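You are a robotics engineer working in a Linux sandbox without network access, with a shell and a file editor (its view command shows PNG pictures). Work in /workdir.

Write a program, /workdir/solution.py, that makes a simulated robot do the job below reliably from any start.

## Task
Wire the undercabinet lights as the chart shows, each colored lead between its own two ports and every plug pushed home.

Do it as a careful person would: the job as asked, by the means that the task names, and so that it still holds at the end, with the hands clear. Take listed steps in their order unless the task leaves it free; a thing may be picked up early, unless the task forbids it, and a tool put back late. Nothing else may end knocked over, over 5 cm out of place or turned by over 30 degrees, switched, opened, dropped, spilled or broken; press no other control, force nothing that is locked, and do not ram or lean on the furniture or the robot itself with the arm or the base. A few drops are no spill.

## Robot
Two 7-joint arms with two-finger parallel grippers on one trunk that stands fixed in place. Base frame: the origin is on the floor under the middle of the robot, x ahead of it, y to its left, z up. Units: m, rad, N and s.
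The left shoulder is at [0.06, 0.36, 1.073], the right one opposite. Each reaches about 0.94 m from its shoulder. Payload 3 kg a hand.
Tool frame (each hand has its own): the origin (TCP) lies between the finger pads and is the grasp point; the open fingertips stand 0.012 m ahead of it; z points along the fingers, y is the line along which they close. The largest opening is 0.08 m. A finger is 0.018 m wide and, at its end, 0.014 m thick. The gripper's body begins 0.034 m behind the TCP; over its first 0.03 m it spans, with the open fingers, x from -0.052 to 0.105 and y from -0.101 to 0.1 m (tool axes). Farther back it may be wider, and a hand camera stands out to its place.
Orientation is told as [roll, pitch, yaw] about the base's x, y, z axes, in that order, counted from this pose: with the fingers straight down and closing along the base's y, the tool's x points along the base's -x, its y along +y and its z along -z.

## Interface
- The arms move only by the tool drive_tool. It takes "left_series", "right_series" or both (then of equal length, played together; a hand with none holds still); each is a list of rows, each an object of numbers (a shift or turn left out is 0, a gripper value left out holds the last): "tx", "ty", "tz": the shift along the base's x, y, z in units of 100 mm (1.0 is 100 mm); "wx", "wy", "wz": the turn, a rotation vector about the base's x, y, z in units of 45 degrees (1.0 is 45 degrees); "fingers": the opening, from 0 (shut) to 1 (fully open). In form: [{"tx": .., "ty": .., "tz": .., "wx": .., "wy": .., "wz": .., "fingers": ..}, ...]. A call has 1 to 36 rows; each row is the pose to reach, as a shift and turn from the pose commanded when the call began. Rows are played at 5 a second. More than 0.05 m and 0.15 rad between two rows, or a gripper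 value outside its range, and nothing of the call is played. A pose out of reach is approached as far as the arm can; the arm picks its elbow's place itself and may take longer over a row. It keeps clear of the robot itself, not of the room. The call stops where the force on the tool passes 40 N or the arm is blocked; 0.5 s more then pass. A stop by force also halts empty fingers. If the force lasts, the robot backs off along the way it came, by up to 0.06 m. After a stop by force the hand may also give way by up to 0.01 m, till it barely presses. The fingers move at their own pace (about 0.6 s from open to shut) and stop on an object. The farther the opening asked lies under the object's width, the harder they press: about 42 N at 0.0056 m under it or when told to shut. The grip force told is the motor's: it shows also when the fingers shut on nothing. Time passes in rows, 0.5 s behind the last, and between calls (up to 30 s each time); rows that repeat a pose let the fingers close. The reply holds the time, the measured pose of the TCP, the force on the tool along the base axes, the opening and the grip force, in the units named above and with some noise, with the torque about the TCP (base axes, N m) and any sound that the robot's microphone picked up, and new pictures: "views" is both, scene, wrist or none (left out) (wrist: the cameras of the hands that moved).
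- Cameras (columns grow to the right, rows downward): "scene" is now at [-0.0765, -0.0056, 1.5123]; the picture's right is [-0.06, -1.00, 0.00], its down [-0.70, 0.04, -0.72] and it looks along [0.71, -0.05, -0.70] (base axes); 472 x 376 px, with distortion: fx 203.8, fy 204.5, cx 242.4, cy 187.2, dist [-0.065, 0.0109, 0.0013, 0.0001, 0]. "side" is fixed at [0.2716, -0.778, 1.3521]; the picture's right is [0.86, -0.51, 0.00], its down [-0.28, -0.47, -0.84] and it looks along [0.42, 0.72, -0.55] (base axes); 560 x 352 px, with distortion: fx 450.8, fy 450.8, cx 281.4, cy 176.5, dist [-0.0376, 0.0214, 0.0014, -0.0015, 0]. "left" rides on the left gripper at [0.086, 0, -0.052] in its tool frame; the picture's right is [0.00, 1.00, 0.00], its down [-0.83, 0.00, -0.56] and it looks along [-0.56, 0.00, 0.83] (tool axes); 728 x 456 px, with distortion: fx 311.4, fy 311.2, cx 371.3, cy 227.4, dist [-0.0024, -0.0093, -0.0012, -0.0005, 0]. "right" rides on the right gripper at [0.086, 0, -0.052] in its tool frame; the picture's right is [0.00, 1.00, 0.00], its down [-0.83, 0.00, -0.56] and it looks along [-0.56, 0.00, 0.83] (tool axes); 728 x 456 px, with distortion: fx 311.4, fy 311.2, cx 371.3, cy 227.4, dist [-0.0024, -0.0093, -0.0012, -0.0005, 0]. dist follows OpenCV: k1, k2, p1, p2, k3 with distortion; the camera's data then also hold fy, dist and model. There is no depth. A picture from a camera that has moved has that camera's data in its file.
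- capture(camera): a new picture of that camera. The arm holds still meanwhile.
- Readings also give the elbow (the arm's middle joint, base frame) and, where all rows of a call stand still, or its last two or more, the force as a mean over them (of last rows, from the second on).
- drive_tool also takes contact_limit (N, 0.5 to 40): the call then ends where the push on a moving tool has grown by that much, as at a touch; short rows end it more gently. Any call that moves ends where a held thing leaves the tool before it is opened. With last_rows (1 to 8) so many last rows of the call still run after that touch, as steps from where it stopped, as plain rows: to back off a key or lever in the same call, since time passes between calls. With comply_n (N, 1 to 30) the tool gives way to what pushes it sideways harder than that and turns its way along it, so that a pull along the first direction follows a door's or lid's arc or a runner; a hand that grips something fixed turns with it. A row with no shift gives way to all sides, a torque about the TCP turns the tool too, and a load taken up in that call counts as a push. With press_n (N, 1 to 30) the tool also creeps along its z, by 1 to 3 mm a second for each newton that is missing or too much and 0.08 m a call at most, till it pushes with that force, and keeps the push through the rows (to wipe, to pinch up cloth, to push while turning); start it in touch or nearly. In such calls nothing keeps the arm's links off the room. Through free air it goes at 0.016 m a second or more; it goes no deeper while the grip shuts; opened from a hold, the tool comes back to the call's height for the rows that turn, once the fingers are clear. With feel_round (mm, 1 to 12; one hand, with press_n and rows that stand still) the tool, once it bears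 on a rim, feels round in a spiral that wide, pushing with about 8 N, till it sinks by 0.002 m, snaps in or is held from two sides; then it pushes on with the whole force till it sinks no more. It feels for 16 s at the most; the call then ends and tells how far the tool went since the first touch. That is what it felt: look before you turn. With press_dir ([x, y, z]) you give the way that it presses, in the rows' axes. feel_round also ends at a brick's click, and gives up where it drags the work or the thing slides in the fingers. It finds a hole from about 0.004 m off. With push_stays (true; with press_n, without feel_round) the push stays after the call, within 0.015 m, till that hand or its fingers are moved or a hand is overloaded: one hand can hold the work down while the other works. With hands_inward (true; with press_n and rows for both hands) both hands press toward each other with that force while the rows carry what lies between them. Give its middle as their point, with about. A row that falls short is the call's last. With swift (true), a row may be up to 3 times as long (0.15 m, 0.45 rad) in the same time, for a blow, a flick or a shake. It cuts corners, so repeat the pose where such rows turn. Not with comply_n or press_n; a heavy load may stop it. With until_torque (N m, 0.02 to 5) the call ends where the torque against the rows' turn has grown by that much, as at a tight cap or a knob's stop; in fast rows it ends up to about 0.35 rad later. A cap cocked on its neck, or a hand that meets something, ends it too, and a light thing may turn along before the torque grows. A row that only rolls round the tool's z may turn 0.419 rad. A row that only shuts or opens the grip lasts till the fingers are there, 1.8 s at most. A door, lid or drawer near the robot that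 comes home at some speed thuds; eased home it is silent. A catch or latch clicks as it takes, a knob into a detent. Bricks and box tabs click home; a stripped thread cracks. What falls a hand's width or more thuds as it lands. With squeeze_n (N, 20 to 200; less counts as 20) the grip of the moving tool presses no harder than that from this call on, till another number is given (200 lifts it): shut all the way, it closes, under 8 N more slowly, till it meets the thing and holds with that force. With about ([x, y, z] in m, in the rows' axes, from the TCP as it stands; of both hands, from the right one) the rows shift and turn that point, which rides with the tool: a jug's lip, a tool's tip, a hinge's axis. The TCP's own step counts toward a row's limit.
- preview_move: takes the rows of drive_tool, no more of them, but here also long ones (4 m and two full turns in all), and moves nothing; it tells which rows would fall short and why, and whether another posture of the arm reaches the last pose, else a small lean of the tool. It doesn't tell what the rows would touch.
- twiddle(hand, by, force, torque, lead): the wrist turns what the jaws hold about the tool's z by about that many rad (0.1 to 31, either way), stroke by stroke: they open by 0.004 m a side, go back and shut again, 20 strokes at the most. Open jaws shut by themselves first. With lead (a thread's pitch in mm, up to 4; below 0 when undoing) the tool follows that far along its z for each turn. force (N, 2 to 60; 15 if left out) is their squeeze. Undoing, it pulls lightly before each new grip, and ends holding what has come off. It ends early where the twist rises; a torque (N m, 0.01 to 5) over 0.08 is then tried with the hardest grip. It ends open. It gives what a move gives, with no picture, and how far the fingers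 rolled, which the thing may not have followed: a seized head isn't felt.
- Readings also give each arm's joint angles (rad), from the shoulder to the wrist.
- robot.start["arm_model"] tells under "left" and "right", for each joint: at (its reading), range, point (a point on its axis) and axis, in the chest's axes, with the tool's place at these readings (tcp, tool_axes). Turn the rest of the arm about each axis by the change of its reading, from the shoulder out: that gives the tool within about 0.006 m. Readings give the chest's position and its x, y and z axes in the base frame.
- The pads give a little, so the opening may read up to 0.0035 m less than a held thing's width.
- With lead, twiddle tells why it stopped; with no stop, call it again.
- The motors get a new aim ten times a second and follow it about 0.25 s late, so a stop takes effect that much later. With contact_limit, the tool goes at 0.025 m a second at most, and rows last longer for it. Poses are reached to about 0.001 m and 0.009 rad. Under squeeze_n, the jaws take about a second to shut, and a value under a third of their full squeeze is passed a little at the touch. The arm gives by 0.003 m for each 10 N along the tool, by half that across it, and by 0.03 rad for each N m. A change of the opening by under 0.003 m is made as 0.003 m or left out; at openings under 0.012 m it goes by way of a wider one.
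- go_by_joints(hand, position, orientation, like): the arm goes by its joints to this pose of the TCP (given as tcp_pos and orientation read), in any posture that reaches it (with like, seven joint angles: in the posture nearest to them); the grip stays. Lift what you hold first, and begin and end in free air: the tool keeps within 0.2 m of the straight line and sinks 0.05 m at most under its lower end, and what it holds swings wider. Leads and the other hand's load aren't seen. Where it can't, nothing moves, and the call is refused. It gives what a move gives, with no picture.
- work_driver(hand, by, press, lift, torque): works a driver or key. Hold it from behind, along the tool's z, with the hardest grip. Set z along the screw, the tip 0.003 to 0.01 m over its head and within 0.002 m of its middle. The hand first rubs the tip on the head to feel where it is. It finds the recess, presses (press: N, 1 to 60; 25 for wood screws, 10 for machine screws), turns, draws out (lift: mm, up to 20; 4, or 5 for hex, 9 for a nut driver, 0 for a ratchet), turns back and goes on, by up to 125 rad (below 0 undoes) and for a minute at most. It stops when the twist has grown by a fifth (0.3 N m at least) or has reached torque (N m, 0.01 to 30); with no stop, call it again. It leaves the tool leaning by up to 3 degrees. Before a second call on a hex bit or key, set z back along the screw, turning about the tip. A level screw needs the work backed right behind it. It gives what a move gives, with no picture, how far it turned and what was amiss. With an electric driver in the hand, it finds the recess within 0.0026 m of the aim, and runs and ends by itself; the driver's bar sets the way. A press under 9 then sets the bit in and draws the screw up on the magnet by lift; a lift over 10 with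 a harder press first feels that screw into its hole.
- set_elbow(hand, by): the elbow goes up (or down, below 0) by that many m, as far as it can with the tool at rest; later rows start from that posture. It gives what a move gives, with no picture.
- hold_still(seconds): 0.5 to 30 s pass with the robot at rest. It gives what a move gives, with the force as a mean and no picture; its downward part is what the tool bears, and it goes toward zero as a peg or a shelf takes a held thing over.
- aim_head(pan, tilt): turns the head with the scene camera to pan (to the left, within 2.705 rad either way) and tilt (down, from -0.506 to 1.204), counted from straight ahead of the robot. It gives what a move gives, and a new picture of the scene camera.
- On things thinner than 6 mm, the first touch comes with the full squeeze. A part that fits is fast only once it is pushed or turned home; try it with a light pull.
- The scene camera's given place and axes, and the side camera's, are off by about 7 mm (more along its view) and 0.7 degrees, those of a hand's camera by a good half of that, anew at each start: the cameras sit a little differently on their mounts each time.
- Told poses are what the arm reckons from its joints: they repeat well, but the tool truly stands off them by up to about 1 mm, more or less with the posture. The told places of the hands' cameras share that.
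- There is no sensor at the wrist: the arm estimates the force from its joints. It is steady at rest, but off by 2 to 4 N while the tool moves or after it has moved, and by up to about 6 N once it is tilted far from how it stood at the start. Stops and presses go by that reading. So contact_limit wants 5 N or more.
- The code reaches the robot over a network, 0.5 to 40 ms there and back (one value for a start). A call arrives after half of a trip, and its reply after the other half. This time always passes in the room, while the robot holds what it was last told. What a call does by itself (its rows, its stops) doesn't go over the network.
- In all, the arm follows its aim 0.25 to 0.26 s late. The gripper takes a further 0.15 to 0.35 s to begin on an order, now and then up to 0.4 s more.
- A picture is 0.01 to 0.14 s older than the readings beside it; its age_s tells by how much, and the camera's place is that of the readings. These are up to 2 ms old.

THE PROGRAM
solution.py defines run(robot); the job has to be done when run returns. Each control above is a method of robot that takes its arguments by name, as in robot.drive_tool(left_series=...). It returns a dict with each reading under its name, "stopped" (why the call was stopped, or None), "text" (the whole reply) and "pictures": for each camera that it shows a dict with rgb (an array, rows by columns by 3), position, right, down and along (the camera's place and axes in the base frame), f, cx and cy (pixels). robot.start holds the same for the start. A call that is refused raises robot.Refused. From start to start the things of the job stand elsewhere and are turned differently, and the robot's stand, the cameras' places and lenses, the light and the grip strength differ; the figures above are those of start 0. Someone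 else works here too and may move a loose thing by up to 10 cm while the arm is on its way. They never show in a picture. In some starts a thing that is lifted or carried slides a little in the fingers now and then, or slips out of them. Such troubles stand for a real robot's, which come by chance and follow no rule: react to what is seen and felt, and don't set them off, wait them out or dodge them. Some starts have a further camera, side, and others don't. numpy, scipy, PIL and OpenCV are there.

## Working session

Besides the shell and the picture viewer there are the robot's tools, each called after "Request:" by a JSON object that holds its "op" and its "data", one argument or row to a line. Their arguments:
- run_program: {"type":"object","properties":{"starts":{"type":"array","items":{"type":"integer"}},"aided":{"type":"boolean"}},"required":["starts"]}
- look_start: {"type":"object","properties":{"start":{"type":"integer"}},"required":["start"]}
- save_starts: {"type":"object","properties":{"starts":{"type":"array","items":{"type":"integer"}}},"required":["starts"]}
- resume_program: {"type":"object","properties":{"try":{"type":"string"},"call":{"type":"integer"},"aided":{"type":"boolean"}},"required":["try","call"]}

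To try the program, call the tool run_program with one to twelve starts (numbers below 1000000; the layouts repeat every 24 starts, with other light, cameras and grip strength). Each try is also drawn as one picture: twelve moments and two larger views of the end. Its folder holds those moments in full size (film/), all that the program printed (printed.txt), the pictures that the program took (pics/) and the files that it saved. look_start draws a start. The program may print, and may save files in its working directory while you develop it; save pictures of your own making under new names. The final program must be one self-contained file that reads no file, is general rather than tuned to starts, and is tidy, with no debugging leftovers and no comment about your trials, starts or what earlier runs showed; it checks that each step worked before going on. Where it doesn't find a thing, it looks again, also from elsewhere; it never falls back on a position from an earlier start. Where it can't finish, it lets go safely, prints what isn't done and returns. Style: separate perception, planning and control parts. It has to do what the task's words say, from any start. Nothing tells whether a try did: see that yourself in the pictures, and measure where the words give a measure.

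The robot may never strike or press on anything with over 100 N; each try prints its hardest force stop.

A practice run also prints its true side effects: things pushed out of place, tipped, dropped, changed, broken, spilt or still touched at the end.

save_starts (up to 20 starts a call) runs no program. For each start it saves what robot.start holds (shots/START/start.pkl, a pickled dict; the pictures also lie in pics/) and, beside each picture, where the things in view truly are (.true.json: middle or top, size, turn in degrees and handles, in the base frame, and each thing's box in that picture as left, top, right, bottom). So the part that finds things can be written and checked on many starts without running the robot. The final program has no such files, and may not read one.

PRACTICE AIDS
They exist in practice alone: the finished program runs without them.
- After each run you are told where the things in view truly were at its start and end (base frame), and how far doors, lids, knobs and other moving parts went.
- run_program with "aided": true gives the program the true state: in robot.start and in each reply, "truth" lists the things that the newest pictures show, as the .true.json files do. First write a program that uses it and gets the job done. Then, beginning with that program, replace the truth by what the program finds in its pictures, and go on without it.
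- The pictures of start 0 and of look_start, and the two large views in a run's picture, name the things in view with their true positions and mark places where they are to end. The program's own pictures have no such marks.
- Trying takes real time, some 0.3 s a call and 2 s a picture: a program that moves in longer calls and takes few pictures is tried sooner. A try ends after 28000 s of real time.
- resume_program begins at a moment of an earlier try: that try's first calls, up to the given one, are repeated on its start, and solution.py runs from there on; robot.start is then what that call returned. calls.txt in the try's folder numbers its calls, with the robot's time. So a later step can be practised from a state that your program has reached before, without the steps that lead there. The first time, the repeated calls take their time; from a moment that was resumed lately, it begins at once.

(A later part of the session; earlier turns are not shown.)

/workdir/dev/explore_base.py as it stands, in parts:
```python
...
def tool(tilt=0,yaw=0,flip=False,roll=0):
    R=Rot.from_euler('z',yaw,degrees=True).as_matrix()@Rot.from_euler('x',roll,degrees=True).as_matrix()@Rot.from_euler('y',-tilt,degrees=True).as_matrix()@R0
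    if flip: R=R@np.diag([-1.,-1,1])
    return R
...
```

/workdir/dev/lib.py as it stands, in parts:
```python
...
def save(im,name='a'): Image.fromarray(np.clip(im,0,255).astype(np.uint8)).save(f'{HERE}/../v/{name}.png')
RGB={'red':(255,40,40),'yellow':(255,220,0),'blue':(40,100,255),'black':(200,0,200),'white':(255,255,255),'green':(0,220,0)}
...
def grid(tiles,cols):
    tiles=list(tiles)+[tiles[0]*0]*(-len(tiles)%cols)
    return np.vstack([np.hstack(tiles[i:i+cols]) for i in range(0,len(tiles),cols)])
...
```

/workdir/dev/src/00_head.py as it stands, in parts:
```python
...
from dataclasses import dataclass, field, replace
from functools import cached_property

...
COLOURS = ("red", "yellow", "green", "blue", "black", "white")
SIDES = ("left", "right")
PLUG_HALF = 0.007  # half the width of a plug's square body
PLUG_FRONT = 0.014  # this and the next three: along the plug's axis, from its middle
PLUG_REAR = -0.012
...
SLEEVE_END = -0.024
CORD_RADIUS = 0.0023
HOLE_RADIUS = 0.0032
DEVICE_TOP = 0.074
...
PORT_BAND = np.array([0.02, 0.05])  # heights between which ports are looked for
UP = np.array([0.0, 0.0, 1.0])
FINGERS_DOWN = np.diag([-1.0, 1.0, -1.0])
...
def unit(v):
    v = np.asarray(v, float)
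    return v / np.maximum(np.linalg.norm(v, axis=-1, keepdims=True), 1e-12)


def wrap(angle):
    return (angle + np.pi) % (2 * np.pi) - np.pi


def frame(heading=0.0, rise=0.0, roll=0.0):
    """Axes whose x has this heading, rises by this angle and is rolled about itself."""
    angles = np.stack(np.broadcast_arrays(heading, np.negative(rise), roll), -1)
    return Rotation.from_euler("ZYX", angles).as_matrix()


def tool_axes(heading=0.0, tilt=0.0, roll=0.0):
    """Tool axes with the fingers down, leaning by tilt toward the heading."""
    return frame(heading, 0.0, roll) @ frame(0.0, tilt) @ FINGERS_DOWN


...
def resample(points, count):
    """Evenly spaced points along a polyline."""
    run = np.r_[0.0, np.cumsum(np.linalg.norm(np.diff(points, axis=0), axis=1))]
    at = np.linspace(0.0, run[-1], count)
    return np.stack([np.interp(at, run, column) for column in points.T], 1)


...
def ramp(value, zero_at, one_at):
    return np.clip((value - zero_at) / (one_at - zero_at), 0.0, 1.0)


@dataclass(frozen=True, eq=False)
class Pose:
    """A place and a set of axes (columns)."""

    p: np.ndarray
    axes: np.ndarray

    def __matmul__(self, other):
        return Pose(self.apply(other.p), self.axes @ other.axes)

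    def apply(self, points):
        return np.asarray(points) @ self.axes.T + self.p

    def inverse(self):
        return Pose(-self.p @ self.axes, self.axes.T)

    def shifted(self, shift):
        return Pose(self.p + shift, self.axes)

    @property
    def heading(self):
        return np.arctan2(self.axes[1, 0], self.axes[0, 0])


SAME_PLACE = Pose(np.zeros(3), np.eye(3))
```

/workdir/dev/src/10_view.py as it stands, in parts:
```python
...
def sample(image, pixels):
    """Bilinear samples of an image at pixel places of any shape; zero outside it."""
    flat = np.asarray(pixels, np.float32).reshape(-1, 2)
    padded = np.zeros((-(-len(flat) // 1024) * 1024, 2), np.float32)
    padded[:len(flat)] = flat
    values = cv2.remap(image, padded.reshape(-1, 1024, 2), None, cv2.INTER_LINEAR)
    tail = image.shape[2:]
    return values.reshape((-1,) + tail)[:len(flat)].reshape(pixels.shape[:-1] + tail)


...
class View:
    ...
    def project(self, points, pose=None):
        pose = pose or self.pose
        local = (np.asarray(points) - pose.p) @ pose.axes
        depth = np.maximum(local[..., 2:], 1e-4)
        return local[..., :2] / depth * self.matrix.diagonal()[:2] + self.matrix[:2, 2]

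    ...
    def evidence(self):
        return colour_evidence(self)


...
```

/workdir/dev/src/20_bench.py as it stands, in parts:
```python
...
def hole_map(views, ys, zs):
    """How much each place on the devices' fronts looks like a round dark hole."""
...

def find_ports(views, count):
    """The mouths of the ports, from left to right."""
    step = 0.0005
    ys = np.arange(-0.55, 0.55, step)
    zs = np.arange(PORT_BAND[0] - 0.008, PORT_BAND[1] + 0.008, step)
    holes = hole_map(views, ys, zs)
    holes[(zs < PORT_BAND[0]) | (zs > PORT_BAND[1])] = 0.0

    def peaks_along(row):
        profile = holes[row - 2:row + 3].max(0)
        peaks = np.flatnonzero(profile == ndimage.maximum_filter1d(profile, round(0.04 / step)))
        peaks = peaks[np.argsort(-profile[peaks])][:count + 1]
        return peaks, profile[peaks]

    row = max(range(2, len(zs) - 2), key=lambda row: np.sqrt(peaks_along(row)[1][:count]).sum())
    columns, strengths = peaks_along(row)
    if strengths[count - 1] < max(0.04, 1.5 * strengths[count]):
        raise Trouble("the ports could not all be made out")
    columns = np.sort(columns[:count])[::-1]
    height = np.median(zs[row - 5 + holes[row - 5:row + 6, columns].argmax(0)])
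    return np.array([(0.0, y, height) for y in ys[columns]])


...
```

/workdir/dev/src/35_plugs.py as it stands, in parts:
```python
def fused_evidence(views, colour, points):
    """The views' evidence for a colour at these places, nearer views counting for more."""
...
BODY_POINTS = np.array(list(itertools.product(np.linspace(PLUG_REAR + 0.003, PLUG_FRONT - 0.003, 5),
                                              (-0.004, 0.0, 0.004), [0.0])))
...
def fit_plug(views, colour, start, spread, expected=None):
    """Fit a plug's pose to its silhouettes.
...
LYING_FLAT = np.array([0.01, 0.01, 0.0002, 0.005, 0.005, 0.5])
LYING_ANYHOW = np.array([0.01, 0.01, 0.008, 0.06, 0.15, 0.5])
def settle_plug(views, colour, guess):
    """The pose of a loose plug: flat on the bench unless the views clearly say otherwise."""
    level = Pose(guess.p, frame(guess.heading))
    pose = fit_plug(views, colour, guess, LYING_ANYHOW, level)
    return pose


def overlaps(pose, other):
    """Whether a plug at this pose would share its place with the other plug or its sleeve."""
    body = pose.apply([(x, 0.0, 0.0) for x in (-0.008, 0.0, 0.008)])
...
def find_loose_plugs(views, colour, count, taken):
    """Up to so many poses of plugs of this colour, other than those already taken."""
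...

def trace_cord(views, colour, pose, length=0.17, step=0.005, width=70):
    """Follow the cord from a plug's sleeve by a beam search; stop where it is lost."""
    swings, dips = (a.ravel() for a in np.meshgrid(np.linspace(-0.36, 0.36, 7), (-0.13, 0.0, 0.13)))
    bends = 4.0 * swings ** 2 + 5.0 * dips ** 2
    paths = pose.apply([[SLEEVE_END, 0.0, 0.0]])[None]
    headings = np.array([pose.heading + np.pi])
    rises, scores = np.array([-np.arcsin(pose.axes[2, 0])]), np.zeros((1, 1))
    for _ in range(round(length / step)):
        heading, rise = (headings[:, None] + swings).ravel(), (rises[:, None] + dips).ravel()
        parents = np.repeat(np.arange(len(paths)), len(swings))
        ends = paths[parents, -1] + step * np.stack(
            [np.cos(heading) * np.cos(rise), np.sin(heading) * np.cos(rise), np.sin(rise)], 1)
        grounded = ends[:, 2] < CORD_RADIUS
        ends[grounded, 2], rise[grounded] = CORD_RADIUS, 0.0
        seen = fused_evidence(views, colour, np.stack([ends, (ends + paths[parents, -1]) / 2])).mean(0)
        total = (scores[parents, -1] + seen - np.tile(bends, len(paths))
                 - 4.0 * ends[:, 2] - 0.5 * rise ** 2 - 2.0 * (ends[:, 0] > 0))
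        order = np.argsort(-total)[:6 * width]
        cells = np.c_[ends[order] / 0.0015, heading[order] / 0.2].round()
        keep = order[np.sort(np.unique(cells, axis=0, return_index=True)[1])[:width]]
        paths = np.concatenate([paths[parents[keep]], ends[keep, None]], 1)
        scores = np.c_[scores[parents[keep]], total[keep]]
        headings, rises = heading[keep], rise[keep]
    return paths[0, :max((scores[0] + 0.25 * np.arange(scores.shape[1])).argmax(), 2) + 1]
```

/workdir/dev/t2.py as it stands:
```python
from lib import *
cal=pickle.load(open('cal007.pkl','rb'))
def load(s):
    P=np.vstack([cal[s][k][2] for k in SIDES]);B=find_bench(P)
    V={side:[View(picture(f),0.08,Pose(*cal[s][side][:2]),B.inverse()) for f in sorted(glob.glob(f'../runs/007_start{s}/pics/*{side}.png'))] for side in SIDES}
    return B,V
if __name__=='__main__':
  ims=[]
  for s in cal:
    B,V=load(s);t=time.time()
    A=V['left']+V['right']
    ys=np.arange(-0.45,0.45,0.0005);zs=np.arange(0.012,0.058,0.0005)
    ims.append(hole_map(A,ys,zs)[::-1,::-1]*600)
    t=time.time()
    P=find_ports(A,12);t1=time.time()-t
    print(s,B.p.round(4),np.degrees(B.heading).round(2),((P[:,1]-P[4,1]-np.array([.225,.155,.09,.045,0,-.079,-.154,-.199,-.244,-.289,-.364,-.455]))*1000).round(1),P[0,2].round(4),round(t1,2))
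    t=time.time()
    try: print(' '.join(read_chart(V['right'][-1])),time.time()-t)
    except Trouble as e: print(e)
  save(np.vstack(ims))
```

```bash
cd /workdir/dev && sed -i 's/^CORD_RADIUS = 0.0023$/CORD_RADIUS = 0.0023\nCORD_LENGTH = 0.315/' src/00_head.py && python3 - <<'E'
s=open('src/20_bench.py').read()
s=s.replace('''def find_ports(views, count):''','''def sideways_gap(views, other_views):
    """How much farther to the left one camera sees the middle ports than the other."""
    step = 0.0005
    ys, zs = np.arange(-0.2, 0.2, step), np.arange(*PORT_BAND, step)
    first, second = (hole_map(group, ys, zs)[8:-8].max(0) for group in (views, other_views))
    return step * max(range(-16, 17), key=lambda shift: first @ np.roll(second, shift))


def find_ports(views, count):''')
open('src/20_bench.py','w').write(s)
s=open('src/35_plugs.py').read()
s=s.replace('''    pose = fit_plug(views, colour, guess, LYING_ANYHOW, level)
    return pose
''','''    pose = fit_plug(views, colour, guess, LYING_ANYHOW, level)
    if pose.p[2] < PLUG_HALF + 0.003 and abs(pose.rise) < 0.09:
        flat = Pose(np.r_[pose.p[:2], PLUG_HALF], frame(pose.heading))
        return fit_plug(views, colour, pose, LYING_FLAT, flat)
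    return pose
''')
s=s.replace("np.array([-np.arcsin(pose.axes[2, 0])])","np.array([-pose.rise])")
s=s.replace("length=0.17,","length=0.55 * CORD_LENGTH,")
s+='''@dataclass(frozen=True, eq=False)
class Plug:
    """A plug with its half of the cord; port is the port that it is home in, if any."""

    colour: str
    pose: Pose
    cord: np.ndarray
    port: int | None = None


def home_pose(mouth):
    return Pose(mouth - (PLUG_FRONT, 0.0, 0.0), np.eye(3))


def has_left_port(views, colour, mouth):
    """Whether the views show that no plug of this colour sits in the port."""
    rear = [(x, 0.0, 0.0) for x in np.linspace(SLEEVE_END, PLUG_REAR + 0.006, 8)]
    return fused_evidence(views, colour, home_pose(mouth).apply(rear)).mean() < -0.4


def find_plugs(views, ports, chart, filled):
    """All the plugs that can be seen; filled holds the ports whose plugs are home."""
    plugs = []
    for colour in COLOURS:
        homes = {port: home_pose(ports[port]) for port in filled if chart[port] == colour}
        plugs += [Plug(colour, pose, trace_cord(views, colour, pose), port) for port, pose in homes.items()]
        if len(homes) < 2:
            plugs += [Plug(colour, pose, trace_cord(views, colour, pose))
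                      for pose in find_loose_plugs(views, colour, 2 - len(homes), list(homes.values()))]
    return plugs


def has_moved(view, plug):
    """Whether a new view shows that the plug or its cord is no longer where it was seen."""
    points = np.vstack([plug.pose.apply(BODY_POINTS), plug.cord])
    near = cv2.dilate(view.evidence[plug.colour], np.ones((9, 9)))
    values = sample(near, view.project(points[np.linalg.norm(points - view.pose.p, axis=1) < 0.25]))
    return (values < -0.6).sum() > 8 + (values > 0.0).sum()


'''
open('src/35_plugs.py','w').write(s)
s=open('src/00_head.py').read()
s=s.replace('''        return np.arctan2(self.axes[1, 0], self.axes[0, 0])
''','''        return np.arctan2(self.axes[1, 0], self.axes[0, 0])

    @property
    def rise(self):
        return np.arcsin(self.axes[2, 0])
''')
open('src/00_head.py','w').write(s)
s=open('src/10_view.py').read()
s=s.replace("    padded = np.zeros((-(-len(flat) // 1024) * 1024, 2), np.float32)","    padded = np.zeros(((len(flat) // 1024 + 1) * 1024, 2), np.float32)")
open('src/10_view.py','w').write(s)
E
cat > src/50_grasps.py <<'E'
# --------------------------------------------------------------------------------------
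# Planning: where the hand can go and how it takes hold
# --------------------------------------------------------------------------------------

FINGER_HALF = 0.009  # this and the following: the hand in its tool frame
FINGERTIP = 0.012
FINGER_THICKNESS = 0.014
HAND_BOXES = np.array([[(-0.021, -0.101, -0.2), (0.021, 0.101, -0.034)],
                       [(-0.030, -0.101, -0.2), (0.030, 0.101, -0.060)],
                       [(-0.052, -0.017, -0.2), (0.0, 0.017, -0.045)],
                       [(0.060, -0.016, -0.2), (0.090, 0.016, -0.050)]])
HAND_POINTS = np.array([(x, y, high[2]) for low, high in HAND_BOXES
                        for x in np.linspace(low[0], high[0], 4) for y in np.linspace(low[1], high[1], 7)]
                       + [(0.105, y, -0.072) for y in (-0.016, 0.016)])
SHOULDERS = {"left": np.array([0.06, 0.36, 1.073]), "right": np.array([0.06, -0.36, 1.073])}
HEADING_RANGES = {"left": np.radians([-150, 85]), "right": np.radians([-85, 150])}
WRIST_REACH = 0.70
RELEASE_OPENING = 0.024
IMPOSSIBLE = 1000.0


def spare_reach(shoulder, places, axes):
    """How much farther the arm could stretch at these tool poses."""
    along = axes[..., 2]
    offset = places - 0.207 * along - shoulder
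    outward = unit(offset - (offset * along).sum(-1, keepdims=True) * along)
    return WRIST_REACH - np.linalg.norm(offset - 0.088 * outward, axis=-1)


def finger_corners(openings):
    """The corners of the fingertips in the tool frame, for each opening."""
    signs = np.array(list(itertools.product((-1, 1), (-1, 1))))
    corners = np.empty((len(openings), 4, 3))
    corners[..., 0], corners[..., 2] = signs[:, 0] * FINGER_HALF, FINGERTIP
    corners[..., 1] = signs[:, 1] * (openings[:, None] / 2 + FINGER_THICKNESS)
    return corners


def fixture_cost(places, axes, openings):
    """The cost of coming near the devices with the hand, or near the bench with its body."""
    body = np.einsum("nij,mj->nmi", axes, HAND_POINTS) + places[:, None]
    tips = np.einsum("nij,nmj->nmi", axes, finger_corners(openings)) + places[:, None]
    points = np.concatenate([body, tips], 1)
    room = np.maximum(-points[..., 0], points[..., 2] - DEVICE_TOP).min(1)
    room = np.minimum(room, body[..., 2].min(1) - 0.012)
    return np.where(room < 0.003, IMPOSSIBLE, 0.5 * ramp(room, 0.008, 0.003))


def spheres_of(plug, with_body=True, cord_from=0):
    """Rows of centre, radius, and the costs of meeting the sphere with a finger or the hand's body."""
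    cord = resample(plug.cord, 2 * len(plug.cord) - 1)[2 * cord_from:]
    rows = [(*centre, CORD_RADIUS, 6.0, 0.3) for centre in cord]
    if with_body:
        cost = 12.0 if plug.port is None else 100.0
        rows += [(*plug.pose.apply((x, 0.0, 0.0)), radius, cost, cost) for x, radius in (
            (0.021, 0.003), (0.008, 0.008), (0.001, 0.008), (-0.006, 0.008), (-0.016, 0.0045), (-0.021, 0.004))]
    return np.reshape(rows, (-1, 6))


def clutter_cost(places, axes, openings, spheres):
    """The cost of what the hand would land on or shut in, coming down along its fingers."""
    spheres = spheres[np.linalg.norm(spheres[:, :2] - places[:, :2].mean(0), axis=1) < 0.15]
    if not len(spheres):
        return np.zeros(len(places))
    local = np.einsum("nji,nmj->nmi", axes, spheres[:, :3] - places[:, None])
    radii, finger_costs, body_costs = spheres[:, 3:].T
    x, y, z = np.moveaxis(local, 2, 0)
    outer = openings[:, None] / 2 + FINGER_THICKNESS + 0.012 * ramp(z, -0.006, -0.026)
    room = np.maximum.reduce([abs(x) - FINGER_HALF, abs(y) - outer, z - FINGERTIP + 0.002]) - radii
    cost = (finger_costs * ramp(room, 0.005, -0.002) ** 2).max(1)
    for low, high in HAND_BOXES:
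        room = np.maximum(low - local, local - high).max(-1) - radii
        cost += (body_costs * ramp(room, 0.004, -0.001) ** 2).max(1)
    return cost


@dataclass(frozen=True, eq=False)
class Grasp:
    """A way to take hold; grip is the plug's pose in the tool frame once the fingers are shut."""

    side: str
    tool: Pose
    opening: float
    width: float
    grip: Pose
    cost: float


@dataclass(frozen=True, eq=False)
class Holds:
    """Many ways to take hold of one spot of a lead, as arrays."""

    places: np.ndarray
    axes: np.ndarray
    headings: np.ndarray
    openings: np.ndarray
    costs: np.ndarray
    grip_places: np.ndarray
    grip_axes: np.ndarray
    width: float

    def costs_for(self, side, shoulder):
        low, high = HEADING_RANGES[side]
        spare = spare_reach(shoulder, self.places, self.axes)
        usable = (self.headings > low) & (self.headings < high) & (spare > 0.0)
        return np.where(usable, self.costs + 0.3 * ramp(spare, 0.04, 0.0), IMPOSSIBLE)

    def best(self, side, costs):
        k = costs.argmin()
        return Grasp(side, Pose(self.places[k], self.axes[k]), self.openings[k], self.width,
                     Pose(self.grip_places[k], self.grip_axes[k]), costs[k])


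def holds_at(plug, spot, width, spheres, reverse=False):
    """The ways to close the fingers on a spot (a pose along the lead) of this width."""
    twist, tilt, slack, raised = (a.ravel() for a in np.meshgrid(
        np.radians([0, -10, 10, -20, 20, -32, 32]), np.radians([6, 12, 18, 24]), (0.013, 0.007), (0.0, 0.004)))
    heading, rise = (spot.heading + np.pi, -spot.rise) if reverse else (spot.heading, spot.rise)
    headings = wrap(heading + twist)
    axes = tool_axes(headings, tilt + rise)
    openings = width / np.cos(twist) + 2 * FINGER_HALF * np.tan(abs(twist)) + slack
    sag = -np.einsum("nj,nmj->nm", axes[:, 2], finger_corners(openings)).min(1)
    lowest = max(0.0012, spot.p[2] - 0.006 - FINGER_HALF * abs(np.sin(rise)))
    places = spot.p - 0.007 * axes[..., 2]
    places[:, 2] = lowest + raised + sag
    costs = (0.8 * (twist / 0.5) ** 2 + 0.3 * abs(tilt - np.radians(12)) / 0.2 + 0.4 * (slack < 0.01)
             + np.where(raised > 0, 1.5 if width > 0.01 else IMPOSSIBLE, 0.0)
             + fixture_cost(places, axes, openings) + clutter_cost(places, axes, openings, spheres))
    turn = frame(twist)
    plug_places = spot.p + np.einsum("nij,j->ni", turn, plug.pose.p - spot.p)
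    plug_axes = frame(plug.pose.heading + twist, plug.pose.rise)
    return Holds(places, axes, headings, openings, costs, np.einsum("nji,nj->ni", axes, plug_places - places),
                 np.einsum("nji,njk->nik", axes, plug_axes), width)


def obstacles(plug, plugs):
    """The spheres of all but this plug and the cord near it."""
    return np.vstack([spheres_of(plug, False, 12)] + [spheres_of(other) for other in plugs if other is not plug])


def body_spot(plug, along):
    return plug.pose @ Pose(np.array([along, 0.0, 0.0]), np.eye(3))


def wiring_grasp(plug, plugs, mouth, shoulders):
    """The best grasp with which one hand can take the plug and push it into this port."""
    spheres, grasps = obstacles(plug, plugs), []
    for along, extra in ((-0.002, 0.0), (-0.005, 0.15), (-0.008, 0.7)):
        holds = holds_at(plug, body_spot(plug, along), 2 * PLUG_HALF, spheres)
        axes = holds.grip_axes.transpose(0, 2, 1)
        places = home_pose(mouth).p - np.einsum("nij,nj->ni", axes, holds.grip_places)
        at_port = extra + fixture_cost(places, axes, np.full(len(places), RELEASE_OPENING))
        for side, shoulder in shoulders.items():
            spare = spare_reach(shoulder, places + (0.01, 0.0, 0.0), axes)
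            reaching = np.where(spare > 0.0, 0.3 * ramp(spare, 0.04, 0.0) - 0.3 * spare, IMPOSSIBLE)
            grasps.append(holds.best(side, holds.costs_for(side, shoulder) + at_port + reaching))
    return min(grasps, key=lambda grasp: grasp.cost)


def shifting_grasps(plug, plugs, shoulders):
    """For each hand, the best grasp anywhere on or near the plug, good enough to move it."""
    others = np.vstack([spheres_of(other) for other in plugs if other is not plug] + [np.zeros((0, 6))])
    spots = [(body_spot(plug, along), 2 * PLUG_HALF, 20 * abs(along)) for along in (0.008, 0.001, -0.006, -0.011)]
    for k in range(1, min(len(plug.cord) - 2, 19), 2):
        x, y, z = unit(plug.cord[k - 1] - plug.cord[k + 1])
        spots.append((Pose(plug.cord[k], frame(np.arctan2(y, x), np.clip(np.arcsin(z), -0.2, 0.2))),
                      2 * CORD_RADIUS, 0.7 + 0.08 * k))
    grasps = {side: [] for side in shoulders}
    for spot, width, extra in spots:
        for reverse in (False, True)[:1 + (abs(spot.heading) > 1.0)]:
            holds = holds_at(plug, spot, width, others, reverse)
            for side, shoulder in shoulders.items():
                grasps[side].append(holds.best(side, holds.costs_for(side, shoulder) + extra))
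    return [min(group, key=lambda grasp: grasp.cost) for group in grasps.values()]


def resting_place(grasp, plug, plugs, mouth, shoulders):
    """Where to lay a held plug so that it is easy to wire: the tool's pose and its cost."""
    x, y, heading = (a.ravel() for a in np.meshgrid(
        np.arange(-0.2, -0.06, 0.015), plug.pose.p[1] + np.arange(-0.15, 0.151, 0.015), np.radians([0, -25, 25, -60, 60])))
    spots = np.stack([x, y, np.full_like(x, PLUG_HALF)], 1)
    held = grasp.tool @ grasp.grip
    turn = wrap(heading - held.heading)
    axes = frame(turn) @ grasp.tool.axes
    places = spots + np.einsum("nij,j->ni", frame(turn), grasp.tool.p - held.p)
    places[:, 2] = grasp.tool.p[2] - max(held.p[2] - PLUG_HALF, 0.0) * (grasp.width > 0.01) + 0.001
    spheres = np.vstack([spheres_of(other) for other in plugs if other.colour != plug.colour]
                        + [spheres_of(other, True, 99) for other in plugs if other is not plug] + [np.zeros((0, 6))])
    costs = 4.0 * np.linalg.norm(spots - plug.pose.p, axis=1) + 2.0 * abs(y - mouth[1]) + 1.2 * heading ** 2
    costs += 0.3 * abs(turn) + 6.0 * ramp(x, -0.09, -0.06) * abs(heading) + 0.5 * ramp(x, -0.17, -0.2)
    for other in plugs:
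        if other.colour == plug.colour and other is not plug:
            span = np.linalg.norm(spots - other.pose.p, axis=1)
            costs += 5.0 * ramp(span, 0.17, 0.27) + 2.0 * ramp(span, 0.06, 0.03)
    if len(spheres):
        gaps = np.linalg.norm(spots[:, None, :2] - spheres[:, :2], axis=-1) - spheres[:, 3]
        costs += 4.0 * ramp(gaps.min(1), 0.04, 0.01) ** 2
    low, high = HEADING_RANGES[grasp.side]
    tool_heading = Pose(grasp.tool.p, grasp.tool.axes @ FINGERS_DOWN).heading + turn
    costs += fixture_cost(places, axes, np.full(len(places), grasp.opening))
    costs[(tool_heading < low) | (tool_heading > high) | (abs(turn) > 2.4)] = IMPOSSIBLE
    costs[spare_reach(shoulders[grasp.side], places, axes) < 0.005] = IMPOSSIBLE
    usual = tool_axes(0.0, np.radians(18))
    onward = [np.minimum(spare_reach(shoulder, spots + 0.008 * UP, usual), 0.02)
              for shoulder in shoulders.values() if spare_reach(shoulder, mouth + 0.008 * UP, usual) > -0.01]
    costs += 30.0 * (0.02 - np.max(onward or [0.0], 0))
    best = np.argsort(costs)[:60]
    costs = costs[best] + np.array([clutter_cost(places[[k]], axes[[k]], np.array([grasp.opening]), spheres)[0]
                                    for k in best])
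    return Pose(places[best[costs.argmin()]], axes[best[costs.argmin()]]), costs.min()


E
cat > src/55_order.py <<'E'
# --------------------------------------------------------------------------------------
# Planning: what to do next
# --------------------------------------------------------------------------------------


def winding(plug):
    """How far the cord turns to the left on its way from the plug, counted from straight back."""
    steps = np.diff(np.vstack([plug.pose.p, plug.cord[:31]]), axis=0)
    return np.unwrap(np.r_[plug.pose.heading, np.arctan2(-steps[:, 1], -steps[:, 0])])[-1]


def assign_ports(plugs, ports, chart):
    """The port for each loose plug, chosen so that its lead ends up without a twist."""
    targets = {}
    for colour in COLOURS:
        loose = [plug for plug in plugs if plug.colour == colour and plug.port is None]
        free = [port for port, wanted in enumerate(chart)
                if wanted == colour and all(plug.port != port for plug in plugs)]
        if len(loose) < len(free):
            free.sort(key=lambda port: min((abs(ports[port, 1] - plug.pose.p[1]) for plug in loose), default=0))
        targets.update(zip(sorted(loose, key=lambda plug: -winding(plug) - 8.0 * plug.pose.p[1]), free))
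    return targets


def hanging_loop(left, right):
    """The plan view of a springy lead between the poses of its left and right plug."""
    start, end = (pose.apply((SLEEVE_END, 0.0, 0.0))[:2] for pose in (left, right))
    s = (np.arange(40) + 0.5) / 40
    straight = left.heading + np.pi + (np.pi + right.heading - left.heading) * s
    bends = np.stack([s * (1 - s), s * (1 - s) * (1 - 2 * s)], 1)

    def cord(shape):
        angles = straight + bends @ shape
        return start + np.cumsum(np.stack([np.cos(angles), np.sin(angles)], 1), 0) * CORD_LENGTH / len(s)

    shape = least_squares(lambda shape: np.r_[cord(shape)[-1] - end, 0.0005 * shape], np.zeros(2), max_nfev=20).x
    return np.vstack([left.p[:2], start, cord(shape), right.p[:2]])


def covering(points, plug, doubt):
    """From 0 to 1: how likely these points (plan view) keep the fingers off the plug."""
    x, y = ((points - plug.pose.p[:2]) @ frame(plug.pose.heading)[:2, :2]).T
    room = np.maximum(abs(x + 0.004) - 0.011, abs(y) - 0.026).min()
    return float(ramp(room, doubt, -doubt / 2))


def trouble_ahead(targets, plugs, ports):
    """For each loose plug: how much covering is still to come, at best, if it is wired first."""
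    loose = list(targets)
    cover = {}
    for colour in COLOURS:
        pair = [plug for plug in plugs if plug.colour == colour]
        pair.sort(key=lambda plug: targets.get(plug, plug.port) or 0)
        mask = sum(1 << k for k, plug in enumerate(loose) if plug in pair)
        for done in {mask & bits for bits in (0, mask, mask & -mask, mask & (mask - 1))}:
            poses = [home_pose(ports[targets[plug]]) if plug in targets and done >> loose.index(plug) & 1
                     else plug.pose for plug in pair]
            if done and len(pair) == 2:
                points, doubt = hanging_loop(*poses), 0.015 if done == mask else 0.025
            else:
                points = np.vstack([np.full((1, 2), 9.0)] + [spheres_of(plug)[:, :2] for plug in pair])
                doubt = 0.004
            cover[mask, done] = np.array([0.0 if plug in pair else covering(points, plug, doubt) for plug in loose])
    masks = {mask for mask, _ in cover} - {0}

    @cache
    def least(done):
        now = sum((cover[mask, mask & done] for mask in masks), fixed)
        return min((now[k] + least(done | 1 << k) for k in range(len(loose)) if not done >> k & 1), default=0.0)

    fixed = np.zeros(len(loose))
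    return {plug: least(1 << k) for k, plug in enumerate(loose)}


@dataclass(frozen=True, eq=False)
class Errand:
    """Take a plug and wire it to its port or, if rest is given, only lay it down there."""

    plug: Plug
    port: int
    grasp: Grasp
    cost: float
    rest: Pose | None = None


def plan_errand(plug, port, plugs, ports, shoulders, shifting=False):
    if not shifting:
        grasp = wiring_grasp(plug, plugs, ports[port], shoulders)
        return Errand(plug, port, grasp, grasp.cost)
    errands = []
    for grasp in shifting_grasps(plug, plugs, shoulders):
        if grasp.cost < IMPOSSIBLE:
            rest, cost = resting_place(grasp, plug, plugs, ports[port], shoulders)
            errands.append(Errand(plug, port, grasp, 2.0 + grasp.cost + 0.3 * cost, rest))
    return min(errands, key=lambda errand: errand.cost, default=Errand(plug, port, None, IMPOSSIBLE))


def next_errand(plugs, ports, chart, shoulders, setbacks):
    """The most promising errand, or None; setbacks counts failures by port and kind of errand."""
    targets = assign_ports(plugs, ports, chart)
    ahead = trouble_ahead(targets, plugs, ports)
    best, least = None, IMPOSSIBLE / 10
    for shifting, (plug, port) in itertools.product((False, True), targets.items()):
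        burden = 2.5 * (ahead[plug] - min(ahead.values())) + 1.5 * setbacks[port, shifting]
        if burden + 2.0 * shifting < least:
            errand = plan_errand(plug, port, plugs, ports, shoulders, shifting)
            if errand.cost + burden < least:
                best, least = errand, errand.cost + burden
    return best


E
sed -i 's/^from functools import cached_property/from functools import cache, cached_property/' src/00_head.py
cat >> lib.py <<'E'
def topview(plugs,ports,errand=None,k=1500,extra=()):
    im=np.full((int(0.33*k),int(1.0*k),3),(150,125,95),np.uint8)
    f=lambda P:(np.stack([(0.5-np.asarray(P)[...,1])*k,(0.03-np.asarray(P)[...,0])*k],-1)*8).round().astype(np.int32)
    cv2.line(im,(0,int(.03*k)),(k,int(.03*k)),(0,0,0))
    for p in ports: cv2.circle(im,tuple(f(p)),24,(0,0,0),-1,cv2.LINE_AA,3)
    col=dict(RGB,black=(0,0,0))
    for p in plugs:
        cv2.polylines(im,[f(p.cord)],False,col[p.colour],4,cv2.LINE_AA,3)
        cv2.fillConvexPoly(im,f(p.pose.apply([(.014,.007,0),(.024,0,0),(.014,-.007,0),(-.012,-.007,0),(-.024,0,0),(-.012,.007,0)])),col[p.colour],cv2.LINE_AA,3)
    for e in extra: cv2.polylines(im,[f(e)],False,(255,255,255),1,cv2.LINE_AA,3)
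    if errand:
        g=errand.grasp
        for T in [g.tool]+([errand.rest] if errand.rest else []):
            for s in (-1,1): cv2.polylines(im,[f(T.apply([(x,s*(g.opening/2+y),.012) for x,y in((-.009,0),(.009,0),(.009,.014),(-.009,.014))]))],True,(0,255,255),1,cv2.LINE_AA,3)
            cv2.polylines(im,[f(T.apply([(-.021,-.101,-.034),(.021,-.101,-.034),(.021,.101,-.034),(-.021,.101,-.034)]))],True,(0,255,255),1,cv2.LINE_AA,3)
        cv2.circle(im,tuple(f(ports[errand.port])),48,(0,255,255),1,cv2.LINE_AA,3)
    return im
E
cat > t9.py <<'E'
from t2 import *
chart=tuple('red yellow red yellow black blue black blue green white white green'.split());ims=[]
for s in cal:
    B,V=load(s);ports=find_ports(V['left']+V['right'],12);A=[V[k][i] for k in SIDES for i in (1,5)]
    sh={k:B.inverse().apply(SHOULDERS[k]) for k in SIDES}
    plugs=find_plugs(A,ports,chart,set());t=time.time()
    e=next_errand(plugs,ports,chart,sh,Counter());t=time.time()-t
    T=assign_ports(plugs,ports,chart);ah=trouble_ahead(T,plugs,ports)
    print(s,'%.2fs'%t,e.plug.colour,e.port,e.grasp.side,' '.join('%d:%.1f/%.1f'%(q,min(99,wiring_grasp(p,plugs,ports[q],sh).cost),ah[p]) for p,q in sorted(T.items(),key=lambda x:x[1])))
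    p,q=max(T.items(),key=lambda x:wiring_grasp(x[0],plugs,ports[x[1]],sh).cost);t=time.time();e=plan_errand(p,q,plugs,ports,sh,True);print('  shift',q,e.cost,time.time()-t)
    ims.append(topview(plugs,ports,e,1000,[hanging_loop(*[home_pose(ports[i]) for i in range(12) if chart[i]==c]) for c in COLOURS]))
save(grid(ims,2))
E
python3 t9.py
```

```text
1 0.27s white 9 right 0:0.5/2.1 1:0.3/1.6 2:0.2/1.6 3:0.3/2.2 4:0.5/1.9 5:0.3/1.6 6:0.2/1.6 7:0.2/2.1 8:0.2/2.1 9:0.2/1.6 10:0.2/2.1 11:0.2/1.9
  shift 0 2.488366085241832 0.26622557640075684
4 0.62s yellow 1 left 0:0.2/2.8 1:0.2/1.7 2:0.3/1.7 3:0.2/2.5 4:0.3/1.8 5:5.1/2.1 6:0.2/1.7 7:3.0/0.9 8:0.7/1.9 9:0.2/1.7 10:1.8/2.1 11:0.2/1.7
  shift 5 3.7321705294149274 0.30199337005615234
9 0.36s blue 5 right 0:0.9/2.5 1:0.2/2.2 2:4.1/1.0 3:0.3/1.9 4:0.5/2.6 5:0.3/1.7 6:2.4/1.7 7:0.2/2.1 8:1.0/2.5 9:1.9/1.7 10:0.2/2.2 11:2.6/1.4
  shift 2 3.8924446245241677 0.24346423149108887
12 0.25s black 6 right 0:0.2/0.9 1:0.2/0.4 2:0.4/0.4 3:0.4/1.1 4:0.3/1.3 5:0.7/0.4 6:0.2/0.4 7:0.2/1.3 8:0.2/0.9 9:0.3/0.8 10:0.2/1.3 11:0.2/0.8
  shift 5 2.677436856212022 0.289034366607666
13 0.39s white 9 right 0:4.8/2.0 1:0.2/1.6 2:1.2/1.5 3:6.3/1.5 4:0.5/1.5 5:0.2/1.5 6:0.2/1.8 7:3.8/1.2 8:0.5/2.1 9:0.2/1.5 10:0.4/2.6 11:1.8/1.5
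  shift 3 3.1718951820118315 0.240095853805542
14 0.35s blue 5 left 0:0.2/1.8 1:0.3/0.9 2:2.6/1.1 3:0.2/1.4 4:0.3/1.0 5:0.2/0.9 6:0.3/1.2 7:2.3/0.9 8:0.9/2.2 9:0.2/0.9 10:0.2/0.9 11:0.4/0.9
  shift 2 4.169829501746646 0.3011183738708496
```

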